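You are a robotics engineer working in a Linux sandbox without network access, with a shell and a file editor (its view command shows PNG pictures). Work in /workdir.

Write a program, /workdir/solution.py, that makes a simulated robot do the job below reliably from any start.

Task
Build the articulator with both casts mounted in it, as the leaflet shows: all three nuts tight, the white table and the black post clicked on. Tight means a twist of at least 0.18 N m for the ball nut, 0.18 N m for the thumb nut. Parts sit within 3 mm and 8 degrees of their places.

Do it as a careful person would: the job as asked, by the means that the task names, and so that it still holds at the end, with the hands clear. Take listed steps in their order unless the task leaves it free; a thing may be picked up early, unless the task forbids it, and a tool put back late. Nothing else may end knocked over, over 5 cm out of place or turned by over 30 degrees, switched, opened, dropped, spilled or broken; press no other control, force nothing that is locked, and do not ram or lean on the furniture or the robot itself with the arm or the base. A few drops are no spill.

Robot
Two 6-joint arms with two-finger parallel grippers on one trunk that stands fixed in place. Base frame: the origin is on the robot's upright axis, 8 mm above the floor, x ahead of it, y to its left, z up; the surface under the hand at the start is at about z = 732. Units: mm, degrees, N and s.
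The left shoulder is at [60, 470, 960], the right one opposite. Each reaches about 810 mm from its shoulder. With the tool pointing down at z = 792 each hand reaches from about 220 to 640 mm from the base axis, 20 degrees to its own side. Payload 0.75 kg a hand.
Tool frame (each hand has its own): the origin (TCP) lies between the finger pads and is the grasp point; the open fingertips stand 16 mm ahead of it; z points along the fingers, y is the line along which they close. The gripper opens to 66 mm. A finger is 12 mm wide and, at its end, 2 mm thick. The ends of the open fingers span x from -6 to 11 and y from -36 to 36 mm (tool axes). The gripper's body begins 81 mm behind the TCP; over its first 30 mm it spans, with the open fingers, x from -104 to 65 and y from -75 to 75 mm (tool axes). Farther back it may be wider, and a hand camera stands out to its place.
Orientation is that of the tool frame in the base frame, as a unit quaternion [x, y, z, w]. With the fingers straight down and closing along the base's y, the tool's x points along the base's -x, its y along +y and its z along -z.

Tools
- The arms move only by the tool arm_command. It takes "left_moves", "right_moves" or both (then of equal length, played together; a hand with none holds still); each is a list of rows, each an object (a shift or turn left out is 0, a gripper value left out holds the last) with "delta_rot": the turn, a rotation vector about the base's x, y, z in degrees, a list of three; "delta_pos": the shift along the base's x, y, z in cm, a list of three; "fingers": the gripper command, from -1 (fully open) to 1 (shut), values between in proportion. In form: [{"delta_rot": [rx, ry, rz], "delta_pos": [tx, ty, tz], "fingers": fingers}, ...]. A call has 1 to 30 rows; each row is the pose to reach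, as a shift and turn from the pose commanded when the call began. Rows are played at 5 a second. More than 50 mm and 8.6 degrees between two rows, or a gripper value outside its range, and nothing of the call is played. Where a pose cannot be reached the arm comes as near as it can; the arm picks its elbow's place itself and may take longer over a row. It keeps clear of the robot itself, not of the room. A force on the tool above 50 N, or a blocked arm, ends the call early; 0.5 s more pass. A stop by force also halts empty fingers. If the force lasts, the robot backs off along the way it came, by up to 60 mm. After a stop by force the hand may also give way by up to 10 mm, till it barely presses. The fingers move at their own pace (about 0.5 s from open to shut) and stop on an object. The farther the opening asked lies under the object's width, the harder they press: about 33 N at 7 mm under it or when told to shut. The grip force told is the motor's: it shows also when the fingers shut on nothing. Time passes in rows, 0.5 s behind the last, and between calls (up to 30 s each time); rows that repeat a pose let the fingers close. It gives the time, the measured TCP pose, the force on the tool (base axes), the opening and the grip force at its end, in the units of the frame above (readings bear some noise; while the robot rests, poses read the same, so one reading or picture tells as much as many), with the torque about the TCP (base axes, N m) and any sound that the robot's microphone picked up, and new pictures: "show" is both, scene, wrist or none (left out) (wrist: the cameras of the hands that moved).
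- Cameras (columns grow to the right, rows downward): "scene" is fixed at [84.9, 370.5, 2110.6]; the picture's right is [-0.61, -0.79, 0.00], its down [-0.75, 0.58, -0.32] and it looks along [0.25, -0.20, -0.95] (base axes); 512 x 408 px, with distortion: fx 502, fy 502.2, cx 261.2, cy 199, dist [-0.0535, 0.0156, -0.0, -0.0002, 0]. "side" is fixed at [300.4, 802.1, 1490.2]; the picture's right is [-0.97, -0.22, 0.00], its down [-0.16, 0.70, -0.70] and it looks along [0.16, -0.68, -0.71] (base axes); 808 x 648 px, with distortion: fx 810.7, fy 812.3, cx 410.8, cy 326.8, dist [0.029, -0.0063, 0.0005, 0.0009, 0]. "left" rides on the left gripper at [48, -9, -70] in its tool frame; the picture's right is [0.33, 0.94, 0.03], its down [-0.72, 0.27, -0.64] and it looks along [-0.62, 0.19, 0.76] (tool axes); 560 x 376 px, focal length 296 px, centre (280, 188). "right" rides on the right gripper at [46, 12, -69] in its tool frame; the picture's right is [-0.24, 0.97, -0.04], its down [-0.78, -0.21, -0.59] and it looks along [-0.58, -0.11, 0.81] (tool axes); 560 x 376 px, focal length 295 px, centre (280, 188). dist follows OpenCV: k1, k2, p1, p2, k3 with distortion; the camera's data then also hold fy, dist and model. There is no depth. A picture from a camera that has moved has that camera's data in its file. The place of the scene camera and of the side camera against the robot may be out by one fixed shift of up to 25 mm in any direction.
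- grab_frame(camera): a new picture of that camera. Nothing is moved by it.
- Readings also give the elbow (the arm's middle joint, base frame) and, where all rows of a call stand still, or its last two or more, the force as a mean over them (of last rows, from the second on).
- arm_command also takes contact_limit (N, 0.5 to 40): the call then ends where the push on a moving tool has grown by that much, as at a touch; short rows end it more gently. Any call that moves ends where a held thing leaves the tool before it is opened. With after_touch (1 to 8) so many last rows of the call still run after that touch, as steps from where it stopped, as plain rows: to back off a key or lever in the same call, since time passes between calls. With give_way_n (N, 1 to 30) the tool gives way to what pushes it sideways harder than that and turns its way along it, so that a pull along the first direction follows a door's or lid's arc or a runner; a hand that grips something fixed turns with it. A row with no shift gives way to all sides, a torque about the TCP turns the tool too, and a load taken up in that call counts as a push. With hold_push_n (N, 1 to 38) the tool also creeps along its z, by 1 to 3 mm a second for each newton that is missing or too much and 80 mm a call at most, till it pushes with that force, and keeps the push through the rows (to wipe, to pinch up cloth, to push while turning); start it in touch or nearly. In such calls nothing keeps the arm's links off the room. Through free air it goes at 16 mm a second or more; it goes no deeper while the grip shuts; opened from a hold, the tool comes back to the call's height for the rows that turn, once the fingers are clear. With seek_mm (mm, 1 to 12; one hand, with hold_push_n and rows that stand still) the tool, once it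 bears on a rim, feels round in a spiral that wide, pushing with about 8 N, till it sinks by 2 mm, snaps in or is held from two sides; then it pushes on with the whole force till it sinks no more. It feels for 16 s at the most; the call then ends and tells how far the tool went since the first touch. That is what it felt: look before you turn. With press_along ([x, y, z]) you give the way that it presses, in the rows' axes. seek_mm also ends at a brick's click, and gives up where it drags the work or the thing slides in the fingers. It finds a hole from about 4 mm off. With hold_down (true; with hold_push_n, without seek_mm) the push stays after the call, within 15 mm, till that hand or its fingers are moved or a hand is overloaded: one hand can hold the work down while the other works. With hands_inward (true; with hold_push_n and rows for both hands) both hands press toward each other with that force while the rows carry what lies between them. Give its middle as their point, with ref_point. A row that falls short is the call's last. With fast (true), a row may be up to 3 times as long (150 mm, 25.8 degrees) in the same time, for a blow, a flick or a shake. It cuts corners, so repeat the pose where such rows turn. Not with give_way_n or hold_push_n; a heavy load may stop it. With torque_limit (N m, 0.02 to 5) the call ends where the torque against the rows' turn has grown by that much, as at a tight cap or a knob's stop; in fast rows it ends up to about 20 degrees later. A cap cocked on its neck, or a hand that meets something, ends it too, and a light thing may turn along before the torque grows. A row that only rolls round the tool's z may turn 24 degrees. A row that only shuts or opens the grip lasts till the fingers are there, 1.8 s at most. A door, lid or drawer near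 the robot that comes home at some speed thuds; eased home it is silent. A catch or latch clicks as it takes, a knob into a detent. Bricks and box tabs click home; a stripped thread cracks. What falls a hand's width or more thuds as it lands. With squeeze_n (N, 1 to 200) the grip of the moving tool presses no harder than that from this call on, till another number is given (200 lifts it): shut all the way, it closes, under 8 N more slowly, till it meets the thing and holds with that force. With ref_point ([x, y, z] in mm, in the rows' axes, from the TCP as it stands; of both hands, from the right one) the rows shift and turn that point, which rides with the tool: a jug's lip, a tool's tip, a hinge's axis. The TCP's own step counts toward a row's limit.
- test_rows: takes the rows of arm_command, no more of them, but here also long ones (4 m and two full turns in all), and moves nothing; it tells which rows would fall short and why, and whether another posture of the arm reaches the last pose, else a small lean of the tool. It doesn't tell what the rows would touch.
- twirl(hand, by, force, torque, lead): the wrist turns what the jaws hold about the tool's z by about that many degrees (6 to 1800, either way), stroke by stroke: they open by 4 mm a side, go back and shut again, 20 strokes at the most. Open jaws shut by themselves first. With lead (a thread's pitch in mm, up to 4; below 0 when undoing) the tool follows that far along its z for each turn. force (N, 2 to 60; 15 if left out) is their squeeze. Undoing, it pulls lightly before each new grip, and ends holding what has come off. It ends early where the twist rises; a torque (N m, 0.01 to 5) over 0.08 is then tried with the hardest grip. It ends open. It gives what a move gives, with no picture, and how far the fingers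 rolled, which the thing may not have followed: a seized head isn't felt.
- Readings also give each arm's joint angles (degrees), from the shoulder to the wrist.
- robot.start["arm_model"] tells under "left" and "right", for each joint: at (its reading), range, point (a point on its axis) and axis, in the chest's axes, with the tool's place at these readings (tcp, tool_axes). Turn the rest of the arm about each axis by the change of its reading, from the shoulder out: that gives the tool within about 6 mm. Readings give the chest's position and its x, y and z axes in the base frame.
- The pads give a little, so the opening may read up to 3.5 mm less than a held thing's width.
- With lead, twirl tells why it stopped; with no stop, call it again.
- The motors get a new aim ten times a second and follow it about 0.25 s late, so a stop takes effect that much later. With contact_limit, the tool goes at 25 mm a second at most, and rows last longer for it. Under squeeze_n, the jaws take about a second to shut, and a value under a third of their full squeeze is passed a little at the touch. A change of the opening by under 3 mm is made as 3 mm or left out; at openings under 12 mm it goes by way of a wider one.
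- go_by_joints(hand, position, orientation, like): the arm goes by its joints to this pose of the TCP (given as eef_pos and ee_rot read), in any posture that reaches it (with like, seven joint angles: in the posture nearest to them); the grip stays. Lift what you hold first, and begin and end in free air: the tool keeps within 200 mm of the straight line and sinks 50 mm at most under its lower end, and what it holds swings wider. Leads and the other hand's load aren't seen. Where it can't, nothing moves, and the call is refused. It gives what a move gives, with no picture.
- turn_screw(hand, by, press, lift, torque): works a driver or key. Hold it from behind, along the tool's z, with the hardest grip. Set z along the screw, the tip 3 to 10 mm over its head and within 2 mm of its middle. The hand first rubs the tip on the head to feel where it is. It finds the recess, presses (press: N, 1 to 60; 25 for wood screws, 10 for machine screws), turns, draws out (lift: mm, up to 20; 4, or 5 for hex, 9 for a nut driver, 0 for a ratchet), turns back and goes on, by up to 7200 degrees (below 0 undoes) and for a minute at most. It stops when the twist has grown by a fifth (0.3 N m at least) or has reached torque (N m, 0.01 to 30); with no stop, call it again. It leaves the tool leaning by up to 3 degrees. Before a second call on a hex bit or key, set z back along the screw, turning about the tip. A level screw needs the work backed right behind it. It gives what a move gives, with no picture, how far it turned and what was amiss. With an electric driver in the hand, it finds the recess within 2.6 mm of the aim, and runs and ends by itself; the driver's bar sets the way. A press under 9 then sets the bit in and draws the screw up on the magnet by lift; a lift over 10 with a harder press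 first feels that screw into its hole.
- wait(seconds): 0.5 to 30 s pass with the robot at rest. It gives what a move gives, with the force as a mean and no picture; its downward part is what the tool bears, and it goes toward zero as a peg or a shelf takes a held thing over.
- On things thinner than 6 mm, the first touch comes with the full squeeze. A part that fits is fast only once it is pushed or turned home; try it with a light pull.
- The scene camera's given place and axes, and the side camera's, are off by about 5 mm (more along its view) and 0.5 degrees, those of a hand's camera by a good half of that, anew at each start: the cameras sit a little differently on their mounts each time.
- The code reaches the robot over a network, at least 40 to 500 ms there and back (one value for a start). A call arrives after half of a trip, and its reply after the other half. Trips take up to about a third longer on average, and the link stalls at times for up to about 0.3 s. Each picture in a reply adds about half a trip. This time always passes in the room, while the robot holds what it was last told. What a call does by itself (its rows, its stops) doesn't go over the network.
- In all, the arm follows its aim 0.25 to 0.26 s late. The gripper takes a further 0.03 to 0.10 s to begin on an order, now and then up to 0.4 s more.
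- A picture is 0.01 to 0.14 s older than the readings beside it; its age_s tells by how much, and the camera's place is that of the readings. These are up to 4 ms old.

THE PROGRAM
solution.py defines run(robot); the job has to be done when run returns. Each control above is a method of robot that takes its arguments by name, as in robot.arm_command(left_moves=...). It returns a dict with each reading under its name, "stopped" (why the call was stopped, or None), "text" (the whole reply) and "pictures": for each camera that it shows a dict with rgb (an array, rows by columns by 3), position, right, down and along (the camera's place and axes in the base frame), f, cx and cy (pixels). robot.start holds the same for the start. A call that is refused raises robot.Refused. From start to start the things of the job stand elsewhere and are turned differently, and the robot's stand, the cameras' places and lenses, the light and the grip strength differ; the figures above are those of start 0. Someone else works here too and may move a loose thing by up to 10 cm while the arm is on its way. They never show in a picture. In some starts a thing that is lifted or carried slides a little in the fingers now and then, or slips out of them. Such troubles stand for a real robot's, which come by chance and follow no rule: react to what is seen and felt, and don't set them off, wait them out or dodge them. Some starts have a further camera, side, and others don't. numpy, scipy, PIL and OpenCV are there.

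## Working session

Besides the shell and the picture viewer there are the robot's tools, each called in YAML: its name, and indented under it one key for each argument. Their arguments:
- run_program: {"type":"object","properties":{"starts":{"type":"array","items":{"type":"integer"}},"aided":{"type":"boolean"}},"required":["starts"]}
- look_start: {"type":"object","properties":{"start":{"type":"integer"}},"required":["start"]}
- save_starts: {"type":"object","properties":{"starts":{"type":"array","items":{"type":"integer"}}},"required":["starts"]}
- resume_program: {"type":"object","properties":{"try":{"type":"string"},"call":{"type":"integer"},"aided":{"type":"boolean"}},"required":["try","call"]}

Start 0 reads:
time_s: 0.0
left_eef_pos: [341.8, 241.9, 1093.1]
left_ee_rot: [0.001, 1.0, 0.004, -0.004]
left_ft_force: [0.2, -0.4, 0.0]
left_torque: [-0.01, -0.01, 0.02]
left_gripper_width: 66.1
left_grip_force: 0.1
left_joint angles: [39.0, 1.3, 0.0, 82.1, 0.0, 97.2, 38.8]
left_elbow: [112.0, 427.9, 1259.2]
right_eef_pos: [287.4, -39.8, 1057.0]
right_ee_rot: [-0.001, 1.0, -0.006, -0.004]
right_ft_force: [0.1, 0.5, 0.7]
right_torque: [-0.04, 0.02, 0.0]
right_gripper_width: 66.1
right_grip_force: 0.1
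right_joint angles: [62.1, 28.5, 0.0, 49.6, 0.1, 102.6, 62.0]
right_elbow: [151.0, -296.9, 1195.1]
chest position: [0.2, 0.1, 959.9]
chest axes: [[1.0, 0.0, 0.0], [0.0, 1.0, 0.0], [0.0, 0.0, 1.0]]
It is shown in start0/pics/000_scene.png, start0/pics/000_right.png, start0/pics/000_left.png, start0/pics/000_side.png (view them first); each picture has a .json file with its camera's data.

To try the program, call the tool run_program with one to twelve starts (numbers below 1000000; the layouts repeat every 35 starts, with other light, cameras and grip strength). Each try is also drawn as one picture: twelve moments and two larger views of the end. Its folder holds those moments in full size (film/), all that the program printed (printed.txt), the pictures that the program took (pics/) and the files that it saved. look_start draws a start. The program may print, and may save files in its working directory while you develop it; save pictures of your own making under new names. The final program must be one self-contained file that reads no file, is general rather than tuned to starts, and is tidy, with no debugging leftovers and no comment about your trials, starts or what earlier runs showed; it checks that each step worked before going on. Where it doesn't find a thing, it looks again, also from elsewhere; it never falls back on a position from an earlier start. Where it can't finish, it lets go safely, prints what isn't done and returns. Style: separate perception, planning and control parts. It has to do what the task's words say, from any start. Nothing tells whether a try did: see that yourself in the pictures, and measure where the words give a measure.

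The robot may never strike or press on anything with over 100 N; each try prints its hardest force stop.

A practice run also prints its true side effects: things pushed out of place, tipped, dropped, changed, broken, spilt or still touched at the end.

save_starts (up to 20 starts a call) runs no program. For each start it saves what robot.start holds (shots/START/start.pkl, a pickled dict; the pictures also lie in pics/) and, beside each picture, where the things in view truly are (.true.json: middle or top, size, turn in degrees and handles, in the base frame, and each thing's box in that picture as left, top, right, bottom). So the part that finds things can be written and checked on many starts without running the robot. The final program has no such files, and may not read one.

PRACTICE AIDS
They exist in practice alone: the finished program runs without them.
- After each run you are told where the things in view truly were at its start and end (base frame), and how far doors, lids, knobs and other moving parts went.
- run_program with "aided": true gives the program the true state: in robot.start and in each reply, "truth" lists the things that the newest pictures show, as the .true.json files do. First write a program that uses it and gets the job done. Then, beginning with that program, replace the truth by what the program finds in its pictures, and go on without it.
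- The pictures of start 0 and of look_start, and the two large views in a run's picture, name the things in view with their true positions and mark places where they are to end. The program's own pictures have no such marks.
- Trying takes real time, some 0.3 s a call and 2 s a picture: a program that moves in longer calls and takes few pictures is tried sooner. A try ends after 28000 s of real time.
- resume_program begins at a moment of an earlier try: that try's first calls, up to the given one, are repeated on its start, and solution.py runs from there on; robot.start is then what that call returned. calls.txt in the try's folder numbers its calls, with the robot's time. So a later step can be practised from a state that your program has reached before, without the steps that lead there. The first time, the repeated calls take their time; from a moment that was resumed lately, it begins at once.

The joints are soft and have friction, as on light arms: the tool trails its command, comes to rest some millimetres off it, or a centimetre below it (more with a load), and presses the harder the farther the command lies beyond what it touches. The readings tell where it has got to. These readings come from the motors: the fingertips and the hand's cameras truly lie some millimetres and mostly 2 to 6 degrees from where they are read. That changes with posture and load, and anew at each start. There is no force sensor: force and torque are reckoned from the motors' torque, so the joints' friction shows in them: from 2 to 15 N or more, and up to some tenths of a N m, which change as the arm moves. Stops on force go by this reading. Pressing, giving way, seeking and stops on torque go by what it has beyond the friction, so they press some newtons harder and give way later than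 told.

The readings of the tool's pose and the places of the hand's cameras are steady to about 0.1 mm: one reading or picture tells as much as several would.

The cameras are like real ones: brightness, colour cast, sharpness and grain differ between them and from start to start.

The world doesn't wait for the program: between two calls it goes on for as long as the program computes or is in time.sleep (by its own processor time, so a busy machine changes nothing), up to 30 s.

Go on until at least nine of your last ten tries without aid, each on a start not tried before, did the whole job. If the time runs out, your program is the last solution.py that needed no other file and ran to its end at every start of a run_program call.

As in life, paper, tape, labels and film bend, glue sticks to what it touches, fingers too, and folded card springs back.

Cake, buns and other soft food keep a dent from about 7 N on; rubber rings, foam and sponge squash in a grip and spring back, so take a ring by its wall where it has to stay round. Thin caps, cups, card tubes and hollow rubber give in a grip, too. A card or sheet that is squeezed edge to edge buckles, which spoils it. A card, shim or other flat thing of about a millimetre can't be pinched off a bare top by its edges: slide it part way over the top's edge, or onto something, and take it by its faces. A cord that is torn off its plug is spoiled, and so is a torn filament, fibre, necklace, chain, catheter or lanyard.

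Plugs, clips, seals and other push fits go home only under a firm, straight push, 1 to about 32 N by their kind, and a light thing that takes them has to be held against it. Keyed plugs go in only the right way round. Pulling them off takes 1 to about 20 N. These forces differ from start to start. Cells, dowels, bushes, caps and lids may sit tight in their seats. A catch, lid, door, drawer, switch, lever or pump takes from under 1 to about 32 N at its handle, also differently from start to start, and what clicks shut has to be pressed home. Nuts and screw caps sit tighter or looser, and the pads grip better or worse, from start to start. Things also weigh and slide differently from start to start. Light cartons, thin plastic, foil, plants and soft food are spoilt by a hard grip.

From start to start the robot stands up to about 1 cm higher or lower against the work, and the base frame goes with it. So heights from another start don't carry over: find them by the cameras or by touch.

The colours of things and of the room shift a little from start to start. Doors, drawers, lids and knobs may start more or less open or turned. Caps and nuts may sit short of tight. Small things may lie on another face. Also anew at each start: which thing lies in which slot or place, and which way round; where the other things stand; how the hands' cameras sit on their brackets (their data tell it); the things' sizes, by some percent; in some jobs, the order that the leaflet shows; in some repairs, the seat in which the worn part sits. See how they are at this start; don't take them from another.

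```bash
cd /workdir && ls -laR . | head -100 && nproc && free -g
```

```text
.:
total 16
drwxr-xr-x  4 agent agent 4096 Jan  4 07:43 .
drwxr-xr-x 22 root  root  4096 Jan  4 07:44 ..
drwxr-xr-x  2 agent agent 4096 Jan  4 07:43 pics
drwxr-xr-x  3 agent agent 4096 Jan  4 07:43 start0

./pics:
total 8
drwxr-xr-x 2 agent agent 4096 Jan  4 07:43 .
drwxr-xr-x 4 agent agent 4096 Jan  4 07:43 ..

./start0:
total 12
drwxr-xr-x 3 agent agent 4096 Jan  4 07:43 .
drwxr-xr-x 4 agent agent 4096 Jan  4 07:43 ..
drwxr-xr-x 2 agent agent 4096 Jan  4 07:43 pics

./start0/pics:
total 1588
drwxr-xr-x 2 agent agent   4096 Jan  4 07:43 .
drwxr-xr-x 3 agent agent   4096 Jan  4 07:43 ..
-rw-r--r-- 1 agent agent    195 Jan  1  1970 000_left.json
-rw-r--r-- 1 agent agent 327343 Jan  1  1970 000_left.png
-rw-r--r-- 1 agent agent    197 Jan  1  1970 000_right.json
-rw-r--r-- 1 agent agent 282485 Jan  1  1970 000_right.png
-rw-r--r-- 1 agent agent    273 Jan  1  1970 000_scene.json
-rw-r--r-- 1 agent agent 288587 Jan  1  1970 000_scene.png
-rw-r--r-- 1 agent agent    274 Jan  1  1970 000_side.json
-rw-r--r-- 1 agent agent 698317 Jan  1  1970 000_side.png
2
               total        used        free      shared  buff/cache   available
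Mem:               3           0           3           0           0           3
Swap:              0           0           0
```

View /workdir/start0/pics/000_scene.png

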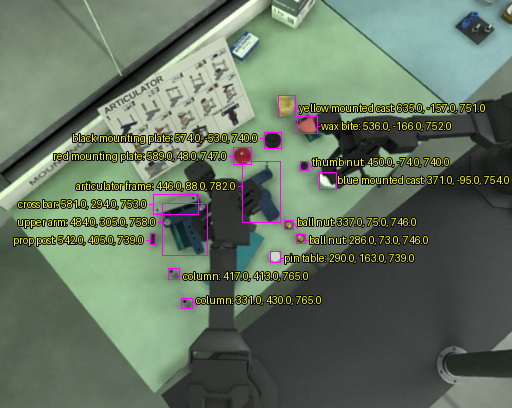

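View /workdir/start0/pics/000_side.png

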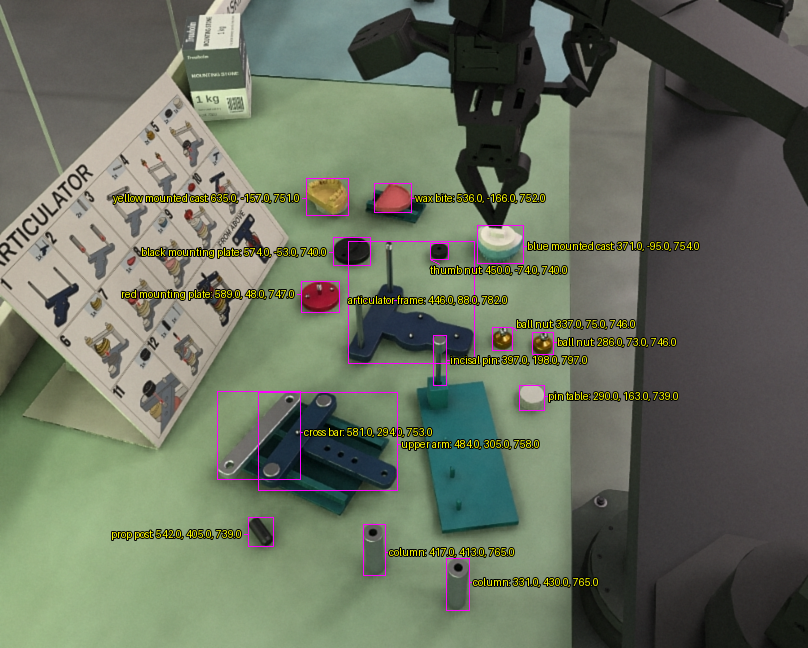

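View /workdir/start0/pics/000_left.png

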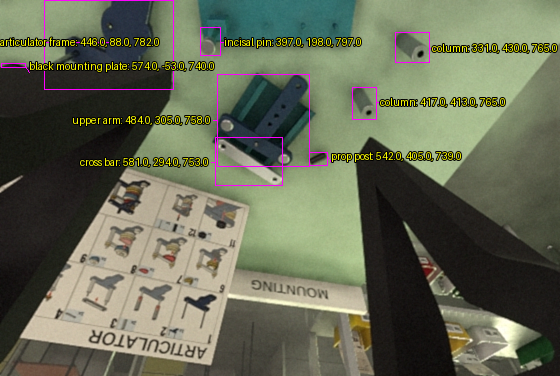

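View /workdir/start0/pics/000_right.png

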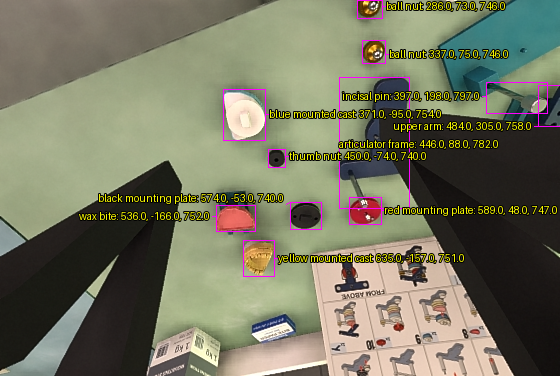

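save_starts:
  starts: [0,1,2,3,4,5,6,7,8,9,10,11,12,13,14,15,16,17,18,19]

```text
shots/0: start.pkl, pics/000_scene.true.json, pics/000_right.true.json, pics/000_left.true.json, pics/000_side.true.json
shots/1: start.pkl, pics/000_scene.true.json, pics/000_right.true.json, pics/000_left.true.json, pics/000_side.true.json
shots/2: start.pkl, pics/000_scene.true.json, pics/000_right.true.json, pics/000_left.true.json, pics/000_side.true.json
shots/3: start.pkl, pics/000_scene.true.json, pics/000_right.true.json, pics/000_left.true.json, pics/000_side.true.json
shots/4: start.pkl, pics/000_scene.true.json, pics/000_right.true.json, pics/000_left.true.json, pics/000_side.true.json
shots/5: start.pkl, pics/000_scene.true.json, pics/000_right.true.json, pics/000_left.true.json, pics/000_side.true.json
shots/6: start.pkl, pics/000_scene.true.json, pics/000_right.true.json, pics/000_left.true.json, pics/000_side.true.json
shots/7: start.pkl, pics/000_scene.true.json, pics/000_right.true.json, pics/000_left.true.json, pics/000_side.true.json
shots/8: start.pkl, pics/000_scene.true.json, pics/000_right.true.json, pics/000_left.true.json, pics/000_side.true.json
shots/9: start.pkl, pics/000_scene.true.json, pics/000_right.true.json, pics/000_left.true.json, pics/000_side.true.json
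shots/10: start.pkl, pics/000_scene.true.json, pics/000_right.true.json, pics/000_left.true.json, pics/000_side.true.json
shots/11: start.pkl, pics/000_scene.true.json, pics/000_right.true.json, pics/000_left.true.json, pics/000_side.true.json
shots/12: start.pkl, pics/000_scene.true.json, pics/000_right.true.json, pics/000_left.true.json, pics/000_side.true.json
shots/13: start.pkl, pics/000_scene.true.json, pics/000_right.true.json, pics/000_left.true.json, pics/000_side.true.json
shots/14: start.pkl, pics/000_scene.true.json, pics/000_right.true.json, pics/000_left.true.json, pics/000_side.true.json
shots/15: start.pkl, pics/000_scene.true.json, pics/000_right.true.json, pics/000_left.true.json, pics/000_side.true.json
shots/16: start.pkl, pics/000_scene.true.json, pics/000_right.true.json, pics/000_left.true.json, pics/000_side.true.json
shots/17: start.pkl, pics/000_scene.true.json, pics/000_right.true.json, pics/000_left.true.json, pics/000_side.true.json
shots/18: start.pkl, pics/000_scene.true.json, pics/000_right.true.json, pics/000_left.true.json, pics/000_side.true.json
shots/19: start.pkl, pics/000_scene.true.json, pics/000_right.true.json, pics/000_left.true.json, pics/000_side.true.json
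```

```bash
cd /workdir && cat start0/pics/*.json; python3 -c "import sys,numpy,scipy,cv2,PIL;print(sys.version,numpy.__version__,scipy.__version__,cv2.__version__,PIL.__version__)"; pip list 2>/dev/null; which gcc g++ cc
```

```text
{"position": [294.0, 232.7, 1163.7], "right": [-0.3269, 0.9447, -0.022], "down": [0.7202, 0.2641, 0.6416], "along": [0.612, 0.1939, -0.7667], "f": 295.7, "cx": 280.0, "cy": 188.0, "age_s": 0.017}{"position": [241.4, -26.7, 1125.8], "right": [0.2362, 0.9713, 0.0276], "down": [0.7814, -0.2067, 0.5889], "along": [0.5776, -0.1175, -0.8078], "f": 294.9, "cx": 280.0, "cy": 188.0, "age_s": 0.042}{"position": [84.9, 370.5, 2110.6], "right": [-0.6143, -0.7891, 0.0], "down": [-0.7477, 0.5821, -0.3194], "along": [0.2521, -0.1962, -0.9476], "f": 502.0, "cx": 261.2, "cy": 199.0, "fy": 502.2, "dist": [-0.0535, 0.0156, -0.0, -0.0002, 0], "model": "radial", "age_s": 0.018}{"position": [300.4, 802.1, 1490.2], "right": [-0.9747, -0.2235, 0.0], "down": [-0.1594, 0.6953, -0.7009], "along": [0.1566, -0.6831, -0.7133], "f": 810.7, "cx": 410.8, "cy": 326.8, "fy": 812.3, "dist": [0.029, -0.0063, 0.0005, 0.0009, 0], "model": "radial", "age_s": 0.031}3.13.15 (main, Aug  5 2026, 12:25:43) [GCC 15.3.0] 2.3.5 1.16.1 4.12.0 12.3.0which: no gcc in (/usr/local/sbin:/usr/local/bin:/usr/sbin:/usr/bin:/sbin:/bin)
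which: no g++ in (/usr/local/sbin:/usr/local/bin:/usr/sbin:/usr/bin:/sbin:/bin)
which: no cc in (/usr/local/sbin:/usr/local/bin:/usr/sbin:/usr/bin:/sbin:/bin)
```

save_starts:
  starts: [20,21,22,23,24,25,26,27,28,29,30,31,32,33,34]

```text
shots/20: start.pkl, pics/000_scene.true.json, pics/000_right.true.json, pics/000_left.true.json, pics/000_side.true.json
shots/21: start.pkl, pics/000_scene.true.json, pics/000_right.true.json, pics/000_left.true.json, pics/000_side.true.json
shots/22: start.pkl, pics/000_scene.true.json, pics/000_right.true.json, pics/000_left.true.json, pics/000_side.true.json
shots/23: start.pkl, pics/000_scene.true.json, pics/000_right.true.json, pics/000_left.true.json, pics/000_side.true.json
shots/24: start.pkl, pics/000_scene.true.json, pics/000_right.true.json, pics/000_left.true.json, pics/000_side.true.json
shots/25: start.pkl, pics/000_scene.true.json, pics/000_right.true.json, pics/000_left.true.json, pics/000_side.true.json
shots/26: start.pkl, pics/000_scene.true.json, pics/000_right.true.json, pics/000_left.true.json, pics/000_side.true.json
shots/27: start.pkl, pics/000_scene.true.json, pics/000_right.true.json, pics/000_left.true.json, pics/000_side.true.json
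shots/28: start.pkl, pics/000_scene.true.json, pics/000_right.true.json, pics/000_left.true.json, pics/000_side.true.json
shots/29: start.pkl, pics/000_scene.true.json, pics/000_right.true.json, pics/000_left.true.json, pics/000_side.true.json
shots/30: start.pkl, pics/000_scene.true.json, pics/000_right.true.json, pics/000_left.true.json, pics/000_side.true.json
shots/31: start.pkl, pics/000_scene.true.json, pics/000_right.true.json, pics/000_left.true.json, pics/000_side.true.json
shots/32: start.pkl, pics/000_scene.true.json, pics/000_right.true.json, pics/000_left.true.json, pics/000_side.true.json
shots/33: start.pkl, pics/000_scene.true.json, pics/000_right.true.json, pics/000_left.true.json, pics/000_side.true.json
shots/34: start.pkl, pics/000_scene.true.json, pics/000_right.true.json, pics/000_left.true.json, pics/000_side.true.json
```

```bash
cd /workdir && python3 -c "
import pickle,json,pprint
s=pickle.load(open('shots/0/start.pkl','rb'))
for k,v in s.items():
    if k=='pictures':
        for c,p in v.items(): print(c,{a:(b if a!='rgb' else b.shape) for a,b in p.items()})
    else: print(k,':',v)
print()
for t in json.load(open('shots/0/pics/000_side.true.json')): print(t)
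"; cat shots/0/pics/000_side.true.json; python3 -c "
import pkgutil
print([m.name for m in pkgutil.iter_modules() if 'site-packages' in str(m.module_finder)])"
```

```text
stopped : None
text : time_s: 0.0
left_eef_pos: [341.8, 241.9, 1093.1]
left_ee_rot: [0.001, 1.0, 0.004, -0.004]
left_ft_force: [0.2, -0.4, 0.0]
left_torque: [-0.01, -0.01, 0.02]
left_gripper_width: 66.1
left_grip_force: 0.1
left_joint angles: [39.0, 1.3, 0.0, 82.1, 0.0, 97.2, 38.8]
left_elbow: [112.0, 427.9, 1259.2]
right_eef_pos: [287.4, -39.8, 1057.0]
right_ee_rot: [-0.001, 1.0, -0.006, -0.004]
right_ft_force: [0.1, 0.5, 0.7]
right_torque: [-0.04, 0.02, 0.0]
right_gripper_width: 66.1
right_grip_force: 0.1
right_joint angles: [62.1, 28.5, 0.0, 49.6, 0.1, 102.6, 62.0]
right_elbow: [151.0, -296.9, 1195.1]
chest position: [0.2, 0.1, 959.9]
chest axes: [[1.0, 0.0, 0.0], [0.0, 1.0, 0.0], [0.0, 0.0, 1.0]]
time_s : 0.0
left_eef_pos : [341.8, 241.9, 1093.1]
left_ee_rot : [0.001, 1.0, 0.004, -0.004]
left_ft_force : [0.2, -0.4, 0.0]
left_torque : [-0.01, -0.01, 0.02]
left_gripper_width : 66.1
left_grip_force : 0.1
left_joint angles : [39.0, 1.3, 0.0, 82.1, 0.0, 97.2, 38.8]
left_elbow : [112.0, 427.9, 1259.2]
right_eef_pos : [287.4, -39.8, 1057.0]
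right_ee_rot : [-0.001, 1.0, -0.006, -0.004]
right_ft_force : [0.1, 0.5, 0.7]
right_torque : [-0.04, 0.02, 0.0]
right_gripper_width : 66.1
right_grip_force : 0.1
right_joint angles : [62.1, 28.5, 0.0, 49.6, 0.1, 102.6, 62.0]
right_elbow : [151.0, -296.9, 1195.1]
chest position : [0.2, 0.1, 959.9]
chest axes : [[1.0, 0.0, 0.0], [0.0, 1.0, 0.0], [0.0, 0.0, 1.0]]
scene {'position': array([  84.9,  370.5, 2110.6]), 'right': array([-0.6143, -0.7891,  0.    ]), 'down': array([-0.7477,  0.5821, -0.3194]), 'along': array([ 0.2521, -0.1962, -0.9476]), 'f': 502.0, 'cx': 261.2, 'cy': 199.0, 'fy': 502.2, 'dist': array([-0.0535,  0.0156, -0.    , -0.0002,  0.    ]), 'model': 'radial', 'age_s': 0.018, 'rgb': (408, 512, 3)}
right {'position': array([ 241.4,  -26.7, 1125.8]), 'right': array([0.2362, 0.9713, 0.0276]), 'down': array([ 0.7814, -0.2067,  0.5889]), 'along': array([ 0.5776, -0.1175, -0.8078]), 'f': 294.9, 'cx': 280.0, 'cy': 188.0, 'age_s': 0.042, 'rgb': (376, 560, 3)}
left {'position': array([ 294. ,  232.7, 1163.7]), 'right': array([-0.3269,  0.9447, -0.022 ]), 'down': array([0.7202, 0.2641, 0.6416]), 'along': array([ 0.612 ,  0.1939, -0.7667]), 'f': 295.7, 'cx': 280.0, 'cy': 188.0, 'age_s': 0.017, 'rgb': (376, 560, 3)}
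side {'position': array([ 300.4,  802.1, 1490.2]), 'right': array([-0.9747, -0.2235,  0.    ]), 'down': array([-0.1594,  0.6953, -0.7009]), 'along': array([ 0.1566, -0.6831, -0.7133]), 'f': 810.7, 'cx': 410.8, 'cy': 326.8, 'fy': 812.3, 'dist': array([ 0.029 , -0.0063,  0.0005,  0.0009,  0.    ]), 'model': 'radial', 'age_s': 0.031, 'rgb': (648, 808, 3)}
arm_model : {'left': {'at': [39.02, 1.3, 0.0, 82.14, -0.03, 97.18, 38.84], 'range': [[-175.0, 175.0], [-104.0, 70.0], [0.0, 0.0], [2.0, 178.0], [-175.0, 175.0], [-105.0, 126.0], [-175.0, 175.0]], 'point': [[60.0, 470.0, -48.0], [60.0, 470.0, 0.0], [60.0, 470.0, 0.0], [111.5, 428.2, 298.6], [265.9, 303.2, 321.4], [343.1, 240.6, 332.9], [342.3, 241.4, 228.1]], 'axis': [[0.0, 0.0, -1.0], [0.6295, 0.777, 0.0], [0.0, 0.0, 0.0], [0.6295, 0.777, 0.0], [-0.7719, 0.6254, -0.1143], [0.6295, 0.777, 0.0004], [0.008, -0.0071, 0.9999]], 'slides': [False, False, False, False, False, False, False], 'tcp': [341.6, 242.0, 133.1], 'tool_axes': [[-1.0, 0.0022, 0.0073], [0.0022, 1.0, 0.0071], [-0.0072, 0.0071, -0.9999]]}, 'right': {'at': [62.11, 28.53, 0.0, 49.62, 0.08, 102.63, 61.95], 'range': [[-175.0, 175.0], [-104.0, 70.0], [0.0, 0.0], [2.0, 178.0], [-175.0, 175.0], [-105.0, 126.0], [-175.0, 175.0]], 'point': [[60.0, -470.0, -48.1], [60.0, -470.0, 0.0], [60.0, -470.0, 0.0], [151.5, -297.1, 235.1], [243.1, -124.1, 276.2], [288.8, -37.6, 296.7], [288.0, -38.8, 192.0]], 'axis': [[0.0, 0.0, 1.0], [-0.8839, 0.4677, 0.0], [0.0, 0.0, 0.0], [-0.8839, 0.4677, 0.0], [0.4578, 0.865, 0.2053], [-0.884, 0.4675, 0.0014], [-0.0076, -0.0115, -0.9999]], 'slides': [False, False, False, False, False, False, False], 'tcp': [287.4, -39.9, 97.0], 'tool_axes': [[-1.0, -0.0023, 0.0069], [-0.0024, 0.9999, -0.0114], [-0.0068, -0.0115, -0.9999]]}}

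time_s
things
{"time_s": 0.0, "things": [{"name": "articulator frame", "centre": [446.0, 88.0, 782.0], "size": [136.0, 143.0, 100.0], "yaw": -96.0, "tilt": 0, "foot_top_z": [732.0, 832.0], "box": [348, 241, 474, 363]}, {"name": "column", "centre": [417.0, 413.0, 765.0], "size": [19.0, 19.0, 66.0], "yaw": -156.0, "tilt": 0, "foot_top_z": [732.0, 798.0], "box": [363, 524, 385, 575]}, {"name": "column", "centre": [331.0, 430.0, 765.0], "size": [19.0, 19.0, 66.0], "yaw": -33.0, "tilt": 0, "foot_top_z": [732.0, 798.0], "box": [446, 558, 469, 610]}, {"name": "cross bar", "centre": [581.0, 294.0, 753.0], "size": [130.0, 21.0, 10.0], "yaw": 71.0, "tilt": 0, "foot_top_z": [748.0, 758.0], "box": [217, 391, 300, 479]}, {"name": "black mounting plate", "centre": [574.0, -53.0, 740.0], "size": [52.0, 52.0, 16.0], "yaw": -112.0, "tilt": 0, "foot_top_z": [733.0, 748.0], "box": [333, 237, 370, 265]}, {"name": "yellow mounted cast", "centre": [635.0, -157.0, 751.0], "size": [66.0, 48.0, 37.0], "yaw": -31.0, "tilt": 0, "foot_top_z": [733.0, 769.0], "box": [306, 178, 348, 215]}, {"name": "wax bite", "centre": [536.0, -166.0, 752.0], "size": [64.0, 46.0, 9.0], "yaw": -98.0, "tilt": 0, "foot_top_z": [747.0, 756.0], "box": [374, 183, 411, 212]}, {"name": "blue mounted cast", "centre": [371.0, -95.0, 754.0], "size": [66.0, 48.0, 43.0], "yaw": 174.0, "tilt": 0, "foot_top_z": [732.0, 775.0], "box": [477, 225, 523, 263]}, {"name": "red mounting plate", "centre": [589.0, 48.0, 747.0], "size": [52.0, 52.0, 28.0], "yaw": -54.0, "tilt": 0, "foot_top_z": [733.0, 761.0], "box": [301, 281, 339, 312]}, {"name": "upper arm", "centre": [484.0, 305.0, 758.0], "size": [134.0, 133.0, 20.0], "yaw": -104.0, "tilt": 0, "foot_top_z": [748.0, 769.0], "box": [258, 392, 397, 490]}, {"name": "incisal pin", "centre":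 [397.0, 198.0, 797.0], "size": [14.0, 14.0, 110.0], "yaw": -70.0, "tilt": 1, "foot_top_z": [742.0, 852.0], "box": [433, 335, 446, 385]}, {"name": "ball nut", "centre": [337.0, 75.0, 746.0], "size": [25.0, 25.0, 26.0], "yaw": 117.0, "tilt": 0, "foot_top_z": [733.0, 759.0], "box": [492, 327, 512, 350]}, {"name": "ball nut", "centre": [286.0, 73.0, 746.0], "size": [25.0, 25.0, 26.0], "yaw": -61.0, "tilt": 0, "foot_top_z": [733.0, 759.0], "box": [532, 332, 553, 354]}, {"name": "pin table", "centre": [290.0, 163.0, 739.0], "size": [29.0, 29.0, 14.0], "yaw": 175.0, "tilt": 0, "foot_top_z": [733.0, 746.0], "box": [519, 385, 544, 410]}, {"name": "thumb nut", "centre": [450.0, -74.0, 740.0], "size": [25.0, 25.0, 15.0], "yaw": 59.0, "tilt": 0, "foot_top_z": [733.0, 747.0], "box": [430, 243, 448, 259]}, {"name": "prop post", "centre": [542.0, 405.0, 739.0], "size": [14.0, 14.0, 30.0], "yaw": 141.0, "tilt": 91, "foot_top_z": [732.0, 746.0], "box": [248, 517, 273, 546]}]}['OpenGL', 'PIL', 'absl', 'etils', 'fsspec', 'glfw', 'importlib_resources', 'mujoco', 'numpy', 'scipy', 'typing_extensions', 'zipp']
```

```bash
cd /workdir && mkdir -p dev view && cat > dev/common.py <<'EOF'
import pickle, json, numpy as np, cv2, glob, os
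from PIL import Image
def start(i): return pickle.load(open(f'/workdir/shots/{i}/start.pkl','rb'))
def truth(i):
    out={}
    for f in sorted(glob.glob(f'/workdir/shots/{i}/pics/*.true.json')):
        for t in json.load(open(f))['things']:
            out[(t['name'],tuple(t['centre']))]=t
    return list(out.values())
def grid(ims,cols,scale=1.0,labels=None):
    ims=[cv2.resize(np.ascontiguousarray(i),None,fx=scale,fy=scale,interpolation=cv2.INTER_CUBIC if scale>1 else cv2.INTER_AREA) for i in ims]
    h=max(i.shape[0] for i in ims); w=max(i.shape[1] for i in ims)
    rows=(len(ims)+cols-1)//cols
    G=np.zeros((rows*h,cols*w,3),np.uint8)
    for k,i in enumerate(ims):
        if labels: cv2.putText(i,str(labels[k]),(4,16),cv2.FONT_HERSHEY_SIMPLEX,0.5,(255,255,0),1)
        G[k//cols*h:k//cols*h+i.shape[0],k%cols*w:k%cols*w+i.shape[1]]=i
    return G
def save(im,name): Image.fromarray(im).save('/workdir/view/'+name)
EOF
cd dev && python3 -c "
from common import *
for i in range(35):
    s=start(i); T=truth(i)
    print(i,list(s['pictures']),len(T),[ (c,p['rgb'].shape[:2],p['f'],p['position'].round().tolist()) for c,p in s['pictures'].items() if c in('scene','side')], s['pictures']['left']['f'], s['pictures']['right']['f'])
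s=start(0)
save(cv2.resize(s['pictures']['side']['rgb'][60:460,0:300],None,fx=3,fy=3,interpolation=cv2.INTER_CUBIC),'a.png')
save(cv2.resize(s['pictures']['side']['rgb'][160:630,200:580],None,fx=2.5,fy=2.5,interpolation=cv2.INTER_CUBIC),'b.png')
"
```

```text
0 ['scene', 'right', 'left', 'side'] 16 [('scene', (408, 512), 502.0, [85.0, 370.0, 2111.0]), ('side', (648, 808), 810.7, [300.0, 802.0, 1490.0])] 295.7 294.9
1 ['scene', 'right', 'left', 'side'] 16 [('scene', (408, 512), 438.5, [706.0, -16.0, 1746.0]), ('side', (648, 808), 768.8, [422.0, 651.0, 1459.0])] 307.7 267.3
2 ['scene', 'right', 'left', 'side'] 16 [('scene', (408, 512), 507.0, [44.0, -71.0, 2136.0]), ('side', (648, 808), 708.9, [812.0, 303.0, 1605.0])] 328.2 283.8
3 ['scene', 'right', 'left', 'side'] 16 [('scene', (408, 512), 502.0, [-46.0, -106.0, 2027.0]), ('side', (648, 808), 705.5, [705.0, -573.0, 1463.0])] 272.9 260.6
4 ['scene', 'right', 'left', 'side'] 16 [('scene', (408, 512), 477.4, [702.0, 50.0, 1752.0]), ('side', (648, 808), 729.0, [181.0, -329.0, 1642.0])] 286.0 322.7
5 ['scene', 'right', 'left', 'side'] 16 [('scene', (408, 512), 412.1, [470.0, 53.0, 1833.0]), ('side', (648, 808), 874.1, [287.0, 946.0, 1712.0])] 302.8 283.2
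6 ['scene', 'right', 'left', 'side'] 16 [('scene', (408, 512), 429.0, [151.0, -48.0, 1746.0]), ('side', (648, 808), 882.8, [158.0, 1086.0, 1625.0])] 310.6 264.9
7 ['scene', 'right', 'left', 'side'] 16 [('scene', (408, 512), 517.2, [2.0, -378.0, 2099.0]), ('side', (648, 808), 673.3, [1011.0, -392.0, 1468.0])] 308.8 324.5
8 ['scene', 'right', 'left', 'side'] 16 [('scene', (408, 512), 466.5, [284.0, -199.0, 1801.0]), ('side', (648, 808), 882.8, [-491.0, 296.0, 1601.0])] 328.8 319.2
9 ['scene', 'right', 'left', 'side'] 16 [('scene', (408, 512), 517.2, [43.0, -14.0, 2091.0]), ('side', (648, 808), 856.9, [710.0, -806.0, 1331.0])] 325.7 280.0
10 ['scene', 'right', 'left', 'side'] 16 [('scene', (408, 512), 483.0, [579.0, -298.0, 1749.0]), ('side', (648, 808), 830.0, [196.0, 710.0, 1402.0])] 325.6 266.7
11 ['scene', 'right', 'left', 'side'] 16 [('scene', (408, 512), 432.5, [545.0, -15.0, 1816.0]), ('side', (648, 808), 731.6, [138.0, 808.0, 1410.0])] 306.5 306.8
12 ['scene', 'right', 'left', 'side'] 16 [('scene', (408, 512), 386.4, [637.0, -246.0, 1771.0]), ('side', (648, 808), 757.1, [133.0, 692.0, 1422.0])] 288.9 301.0
13 ['scene', 'right', 'left', 'side'] 16 [('scene', (408, 512), 336.3, [460.0, -44.0, 1847.0]), ('side', (648, 808), 882.8, [-9.0, 1185.0, 2083.0])] 274.8 266.9
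14 ['scene', 'right', 'left', 'side'] 16 [('scene', (408, 512), 409.4, [240.0, -52.0, 1799.0]), ('side', (648, 808), 694.7, [925.0, 559.0, 1514.0])] 323.0 279.2
15 ['scene', 'right', 'left', 'side'] 16 [('scene', (408, 512), 469.7, [706.0, 178.0, 1801.0]), ('side', (648, 808), 810.5, [67.0, 647.0, 1498.0])] 317.4 289.3
16 ['scene', 'right', 'left', 'side'] 16 [('scene', (408, 512), 443.3, [539.0, -245.0, 1774.0]), ('side', (648, 808), 882.8, [112.0, 1034.0, 2097.0])] 292.4 319.7
17 ['scene', 'right', 'left', 'side'] 16 [('scene', (408, 512), 434.9, [632.0, -100.0, 1807.0]), ('side', (648, 808), 874.1, [74.0, -113.0, 2145.0])] 328.3 299.0
18 ['scene', 'right', 'left', 'side'] 16 [('scene', (408, 512), 367.1, [198.0, -167.0, 1804.0]), ('side', (648, 808), 741.1, [84.0, -803.0, 1346.0])] 317.7 311.5
19 ['scene', 'right', 'left', 'side'] 16 [('scene', (408, 512), 396.3, [522.0, -36.0, 1849.0]), ('side', (648, 808), 676.8, [264.0, 615.0, 1500.0])] 283.1 276.2
20 ['scene', 'right', 'left', 'side'] 16 [('scene', (408, 512), 405.5, [158.0, -22.0, 1810.0]), ('side', (648, 808), 874.1, [1095.0, -673.0, 1721.0])] 262.5 324.1
21 ['scene', 'right', 'left', 'side'] 16 [('scene', (408, 512), 430.1, [310.0, 53.0, 1764.0]), ('side', (648, 808), 882.8, [-16.0, 1274.0, 1722.0])] 285.9 299.3
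22 ['scene', 'right', 'left', 'side'] 16 [('scene', (408, 512), 457.3, [179.0, -126.0, 1765.0]), ('side', (648, 808), 821.7, [1009.0, -282.0, 1482.0])] 265.0 315.7
23 ['scene', 'right', 'left', 'side'] 16 [('scene', (408, 512), 495.3, [567.0, -39.0, 1791.0]), ('side', (648, 808), 693.2, [293.0, -730.0, 1445.0])] 306.0 318.5
24 ['scene', 'right', 'left', 'side'] 16 [('scene', (408, 512), 403.2, [133.0, -178.0, 1796.0]), ('side', (648, 808), 744.0, [1053.0, -310.0, 1420.0])] 277.3 272.3
25 ['scene', 'right', 'left', 'side'] 16 [('scene', (408, 512), 459.6, [658.0, 17.0, 1733.0]), ('side', (648, 808), 891.6, [26.0, 616.0, 1878.0])] 321.7 305.9
26 ['scene', 'right', 'left', 'side'] 16 [('scene', (408, 512), 502.0, [-14.0, -82.0, 2113.0]), ('side', (648, 808), 810.6, [150.0, 759.0, 1354.0])] 289.6 306.0
27 ['scene', 'right', 'left', 'side'] 16 [('scene', (408, 512), 490.3, [222.0, -142.0, 1766.0]), ('side', (648, 808), 775.9, [152.0, 611.0, 1349.0])] 290.6 293.8
28 ['scene', 'right', 'left', 'side'] 16 [('scene', (408, 512), 512.1, [498.0, -214.0, 2152.0]), ('side', (648, 808), 774.2, [326.0, -746.0, 1444.0])] 323.1 265.5
29 ['scene', 'right', 'left', 'side'] 16 [('scene', (408, 512), 442.0, [137.0, 74.0, 1816.0]), ('side', (648, 808), 723.4, [1076.0, -195.0, 1486.0])] 328.9 312.6
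30 ['scene', 'right', 'left', 'side'] 16 [('scene', (408, 512), 423.8, [575.0, 81.0, 1811.0]), ('side', (648, 808), 677.6, [266.0, 806.0, 1396.0])] 309.6 305.2
31 ['scene', 'right', 'left', 'side'] 16 [('scene', (408, 512), 502.0, [-45.0, 133.0, 2096.0]), ('side', (648, 808), 882.8, [1008.0, -173.0, 1869.0])] 322.7 308.0
32 ['scene', 'right', 'left', 'side'] 16 [('scene', (408, 512), 503.5, [4.0, 30.0, 1719.0]), ('side', (648, 808), 865.4, [1042.0, 591.0, 1717.0])] 292.1 320.8
33 ['scene', 'right', 'left', 'side'] 16 [('scene', (408, 512), 405.3, [262.0, -274.0, 1774.0]), ('side', (648, 808), 695.8, [72.0, -780.0, 1349.0])] 320.4 327.9
34 ['scene', 'right', 'left', 'side'] 16 [('scene', (408, 512), 507.0, [-62.0, 20.0, 2034.0]), ('side', (648, 808), 865.4, [-2.0, 678.0, 1880.0])] 259.7 279.2
```

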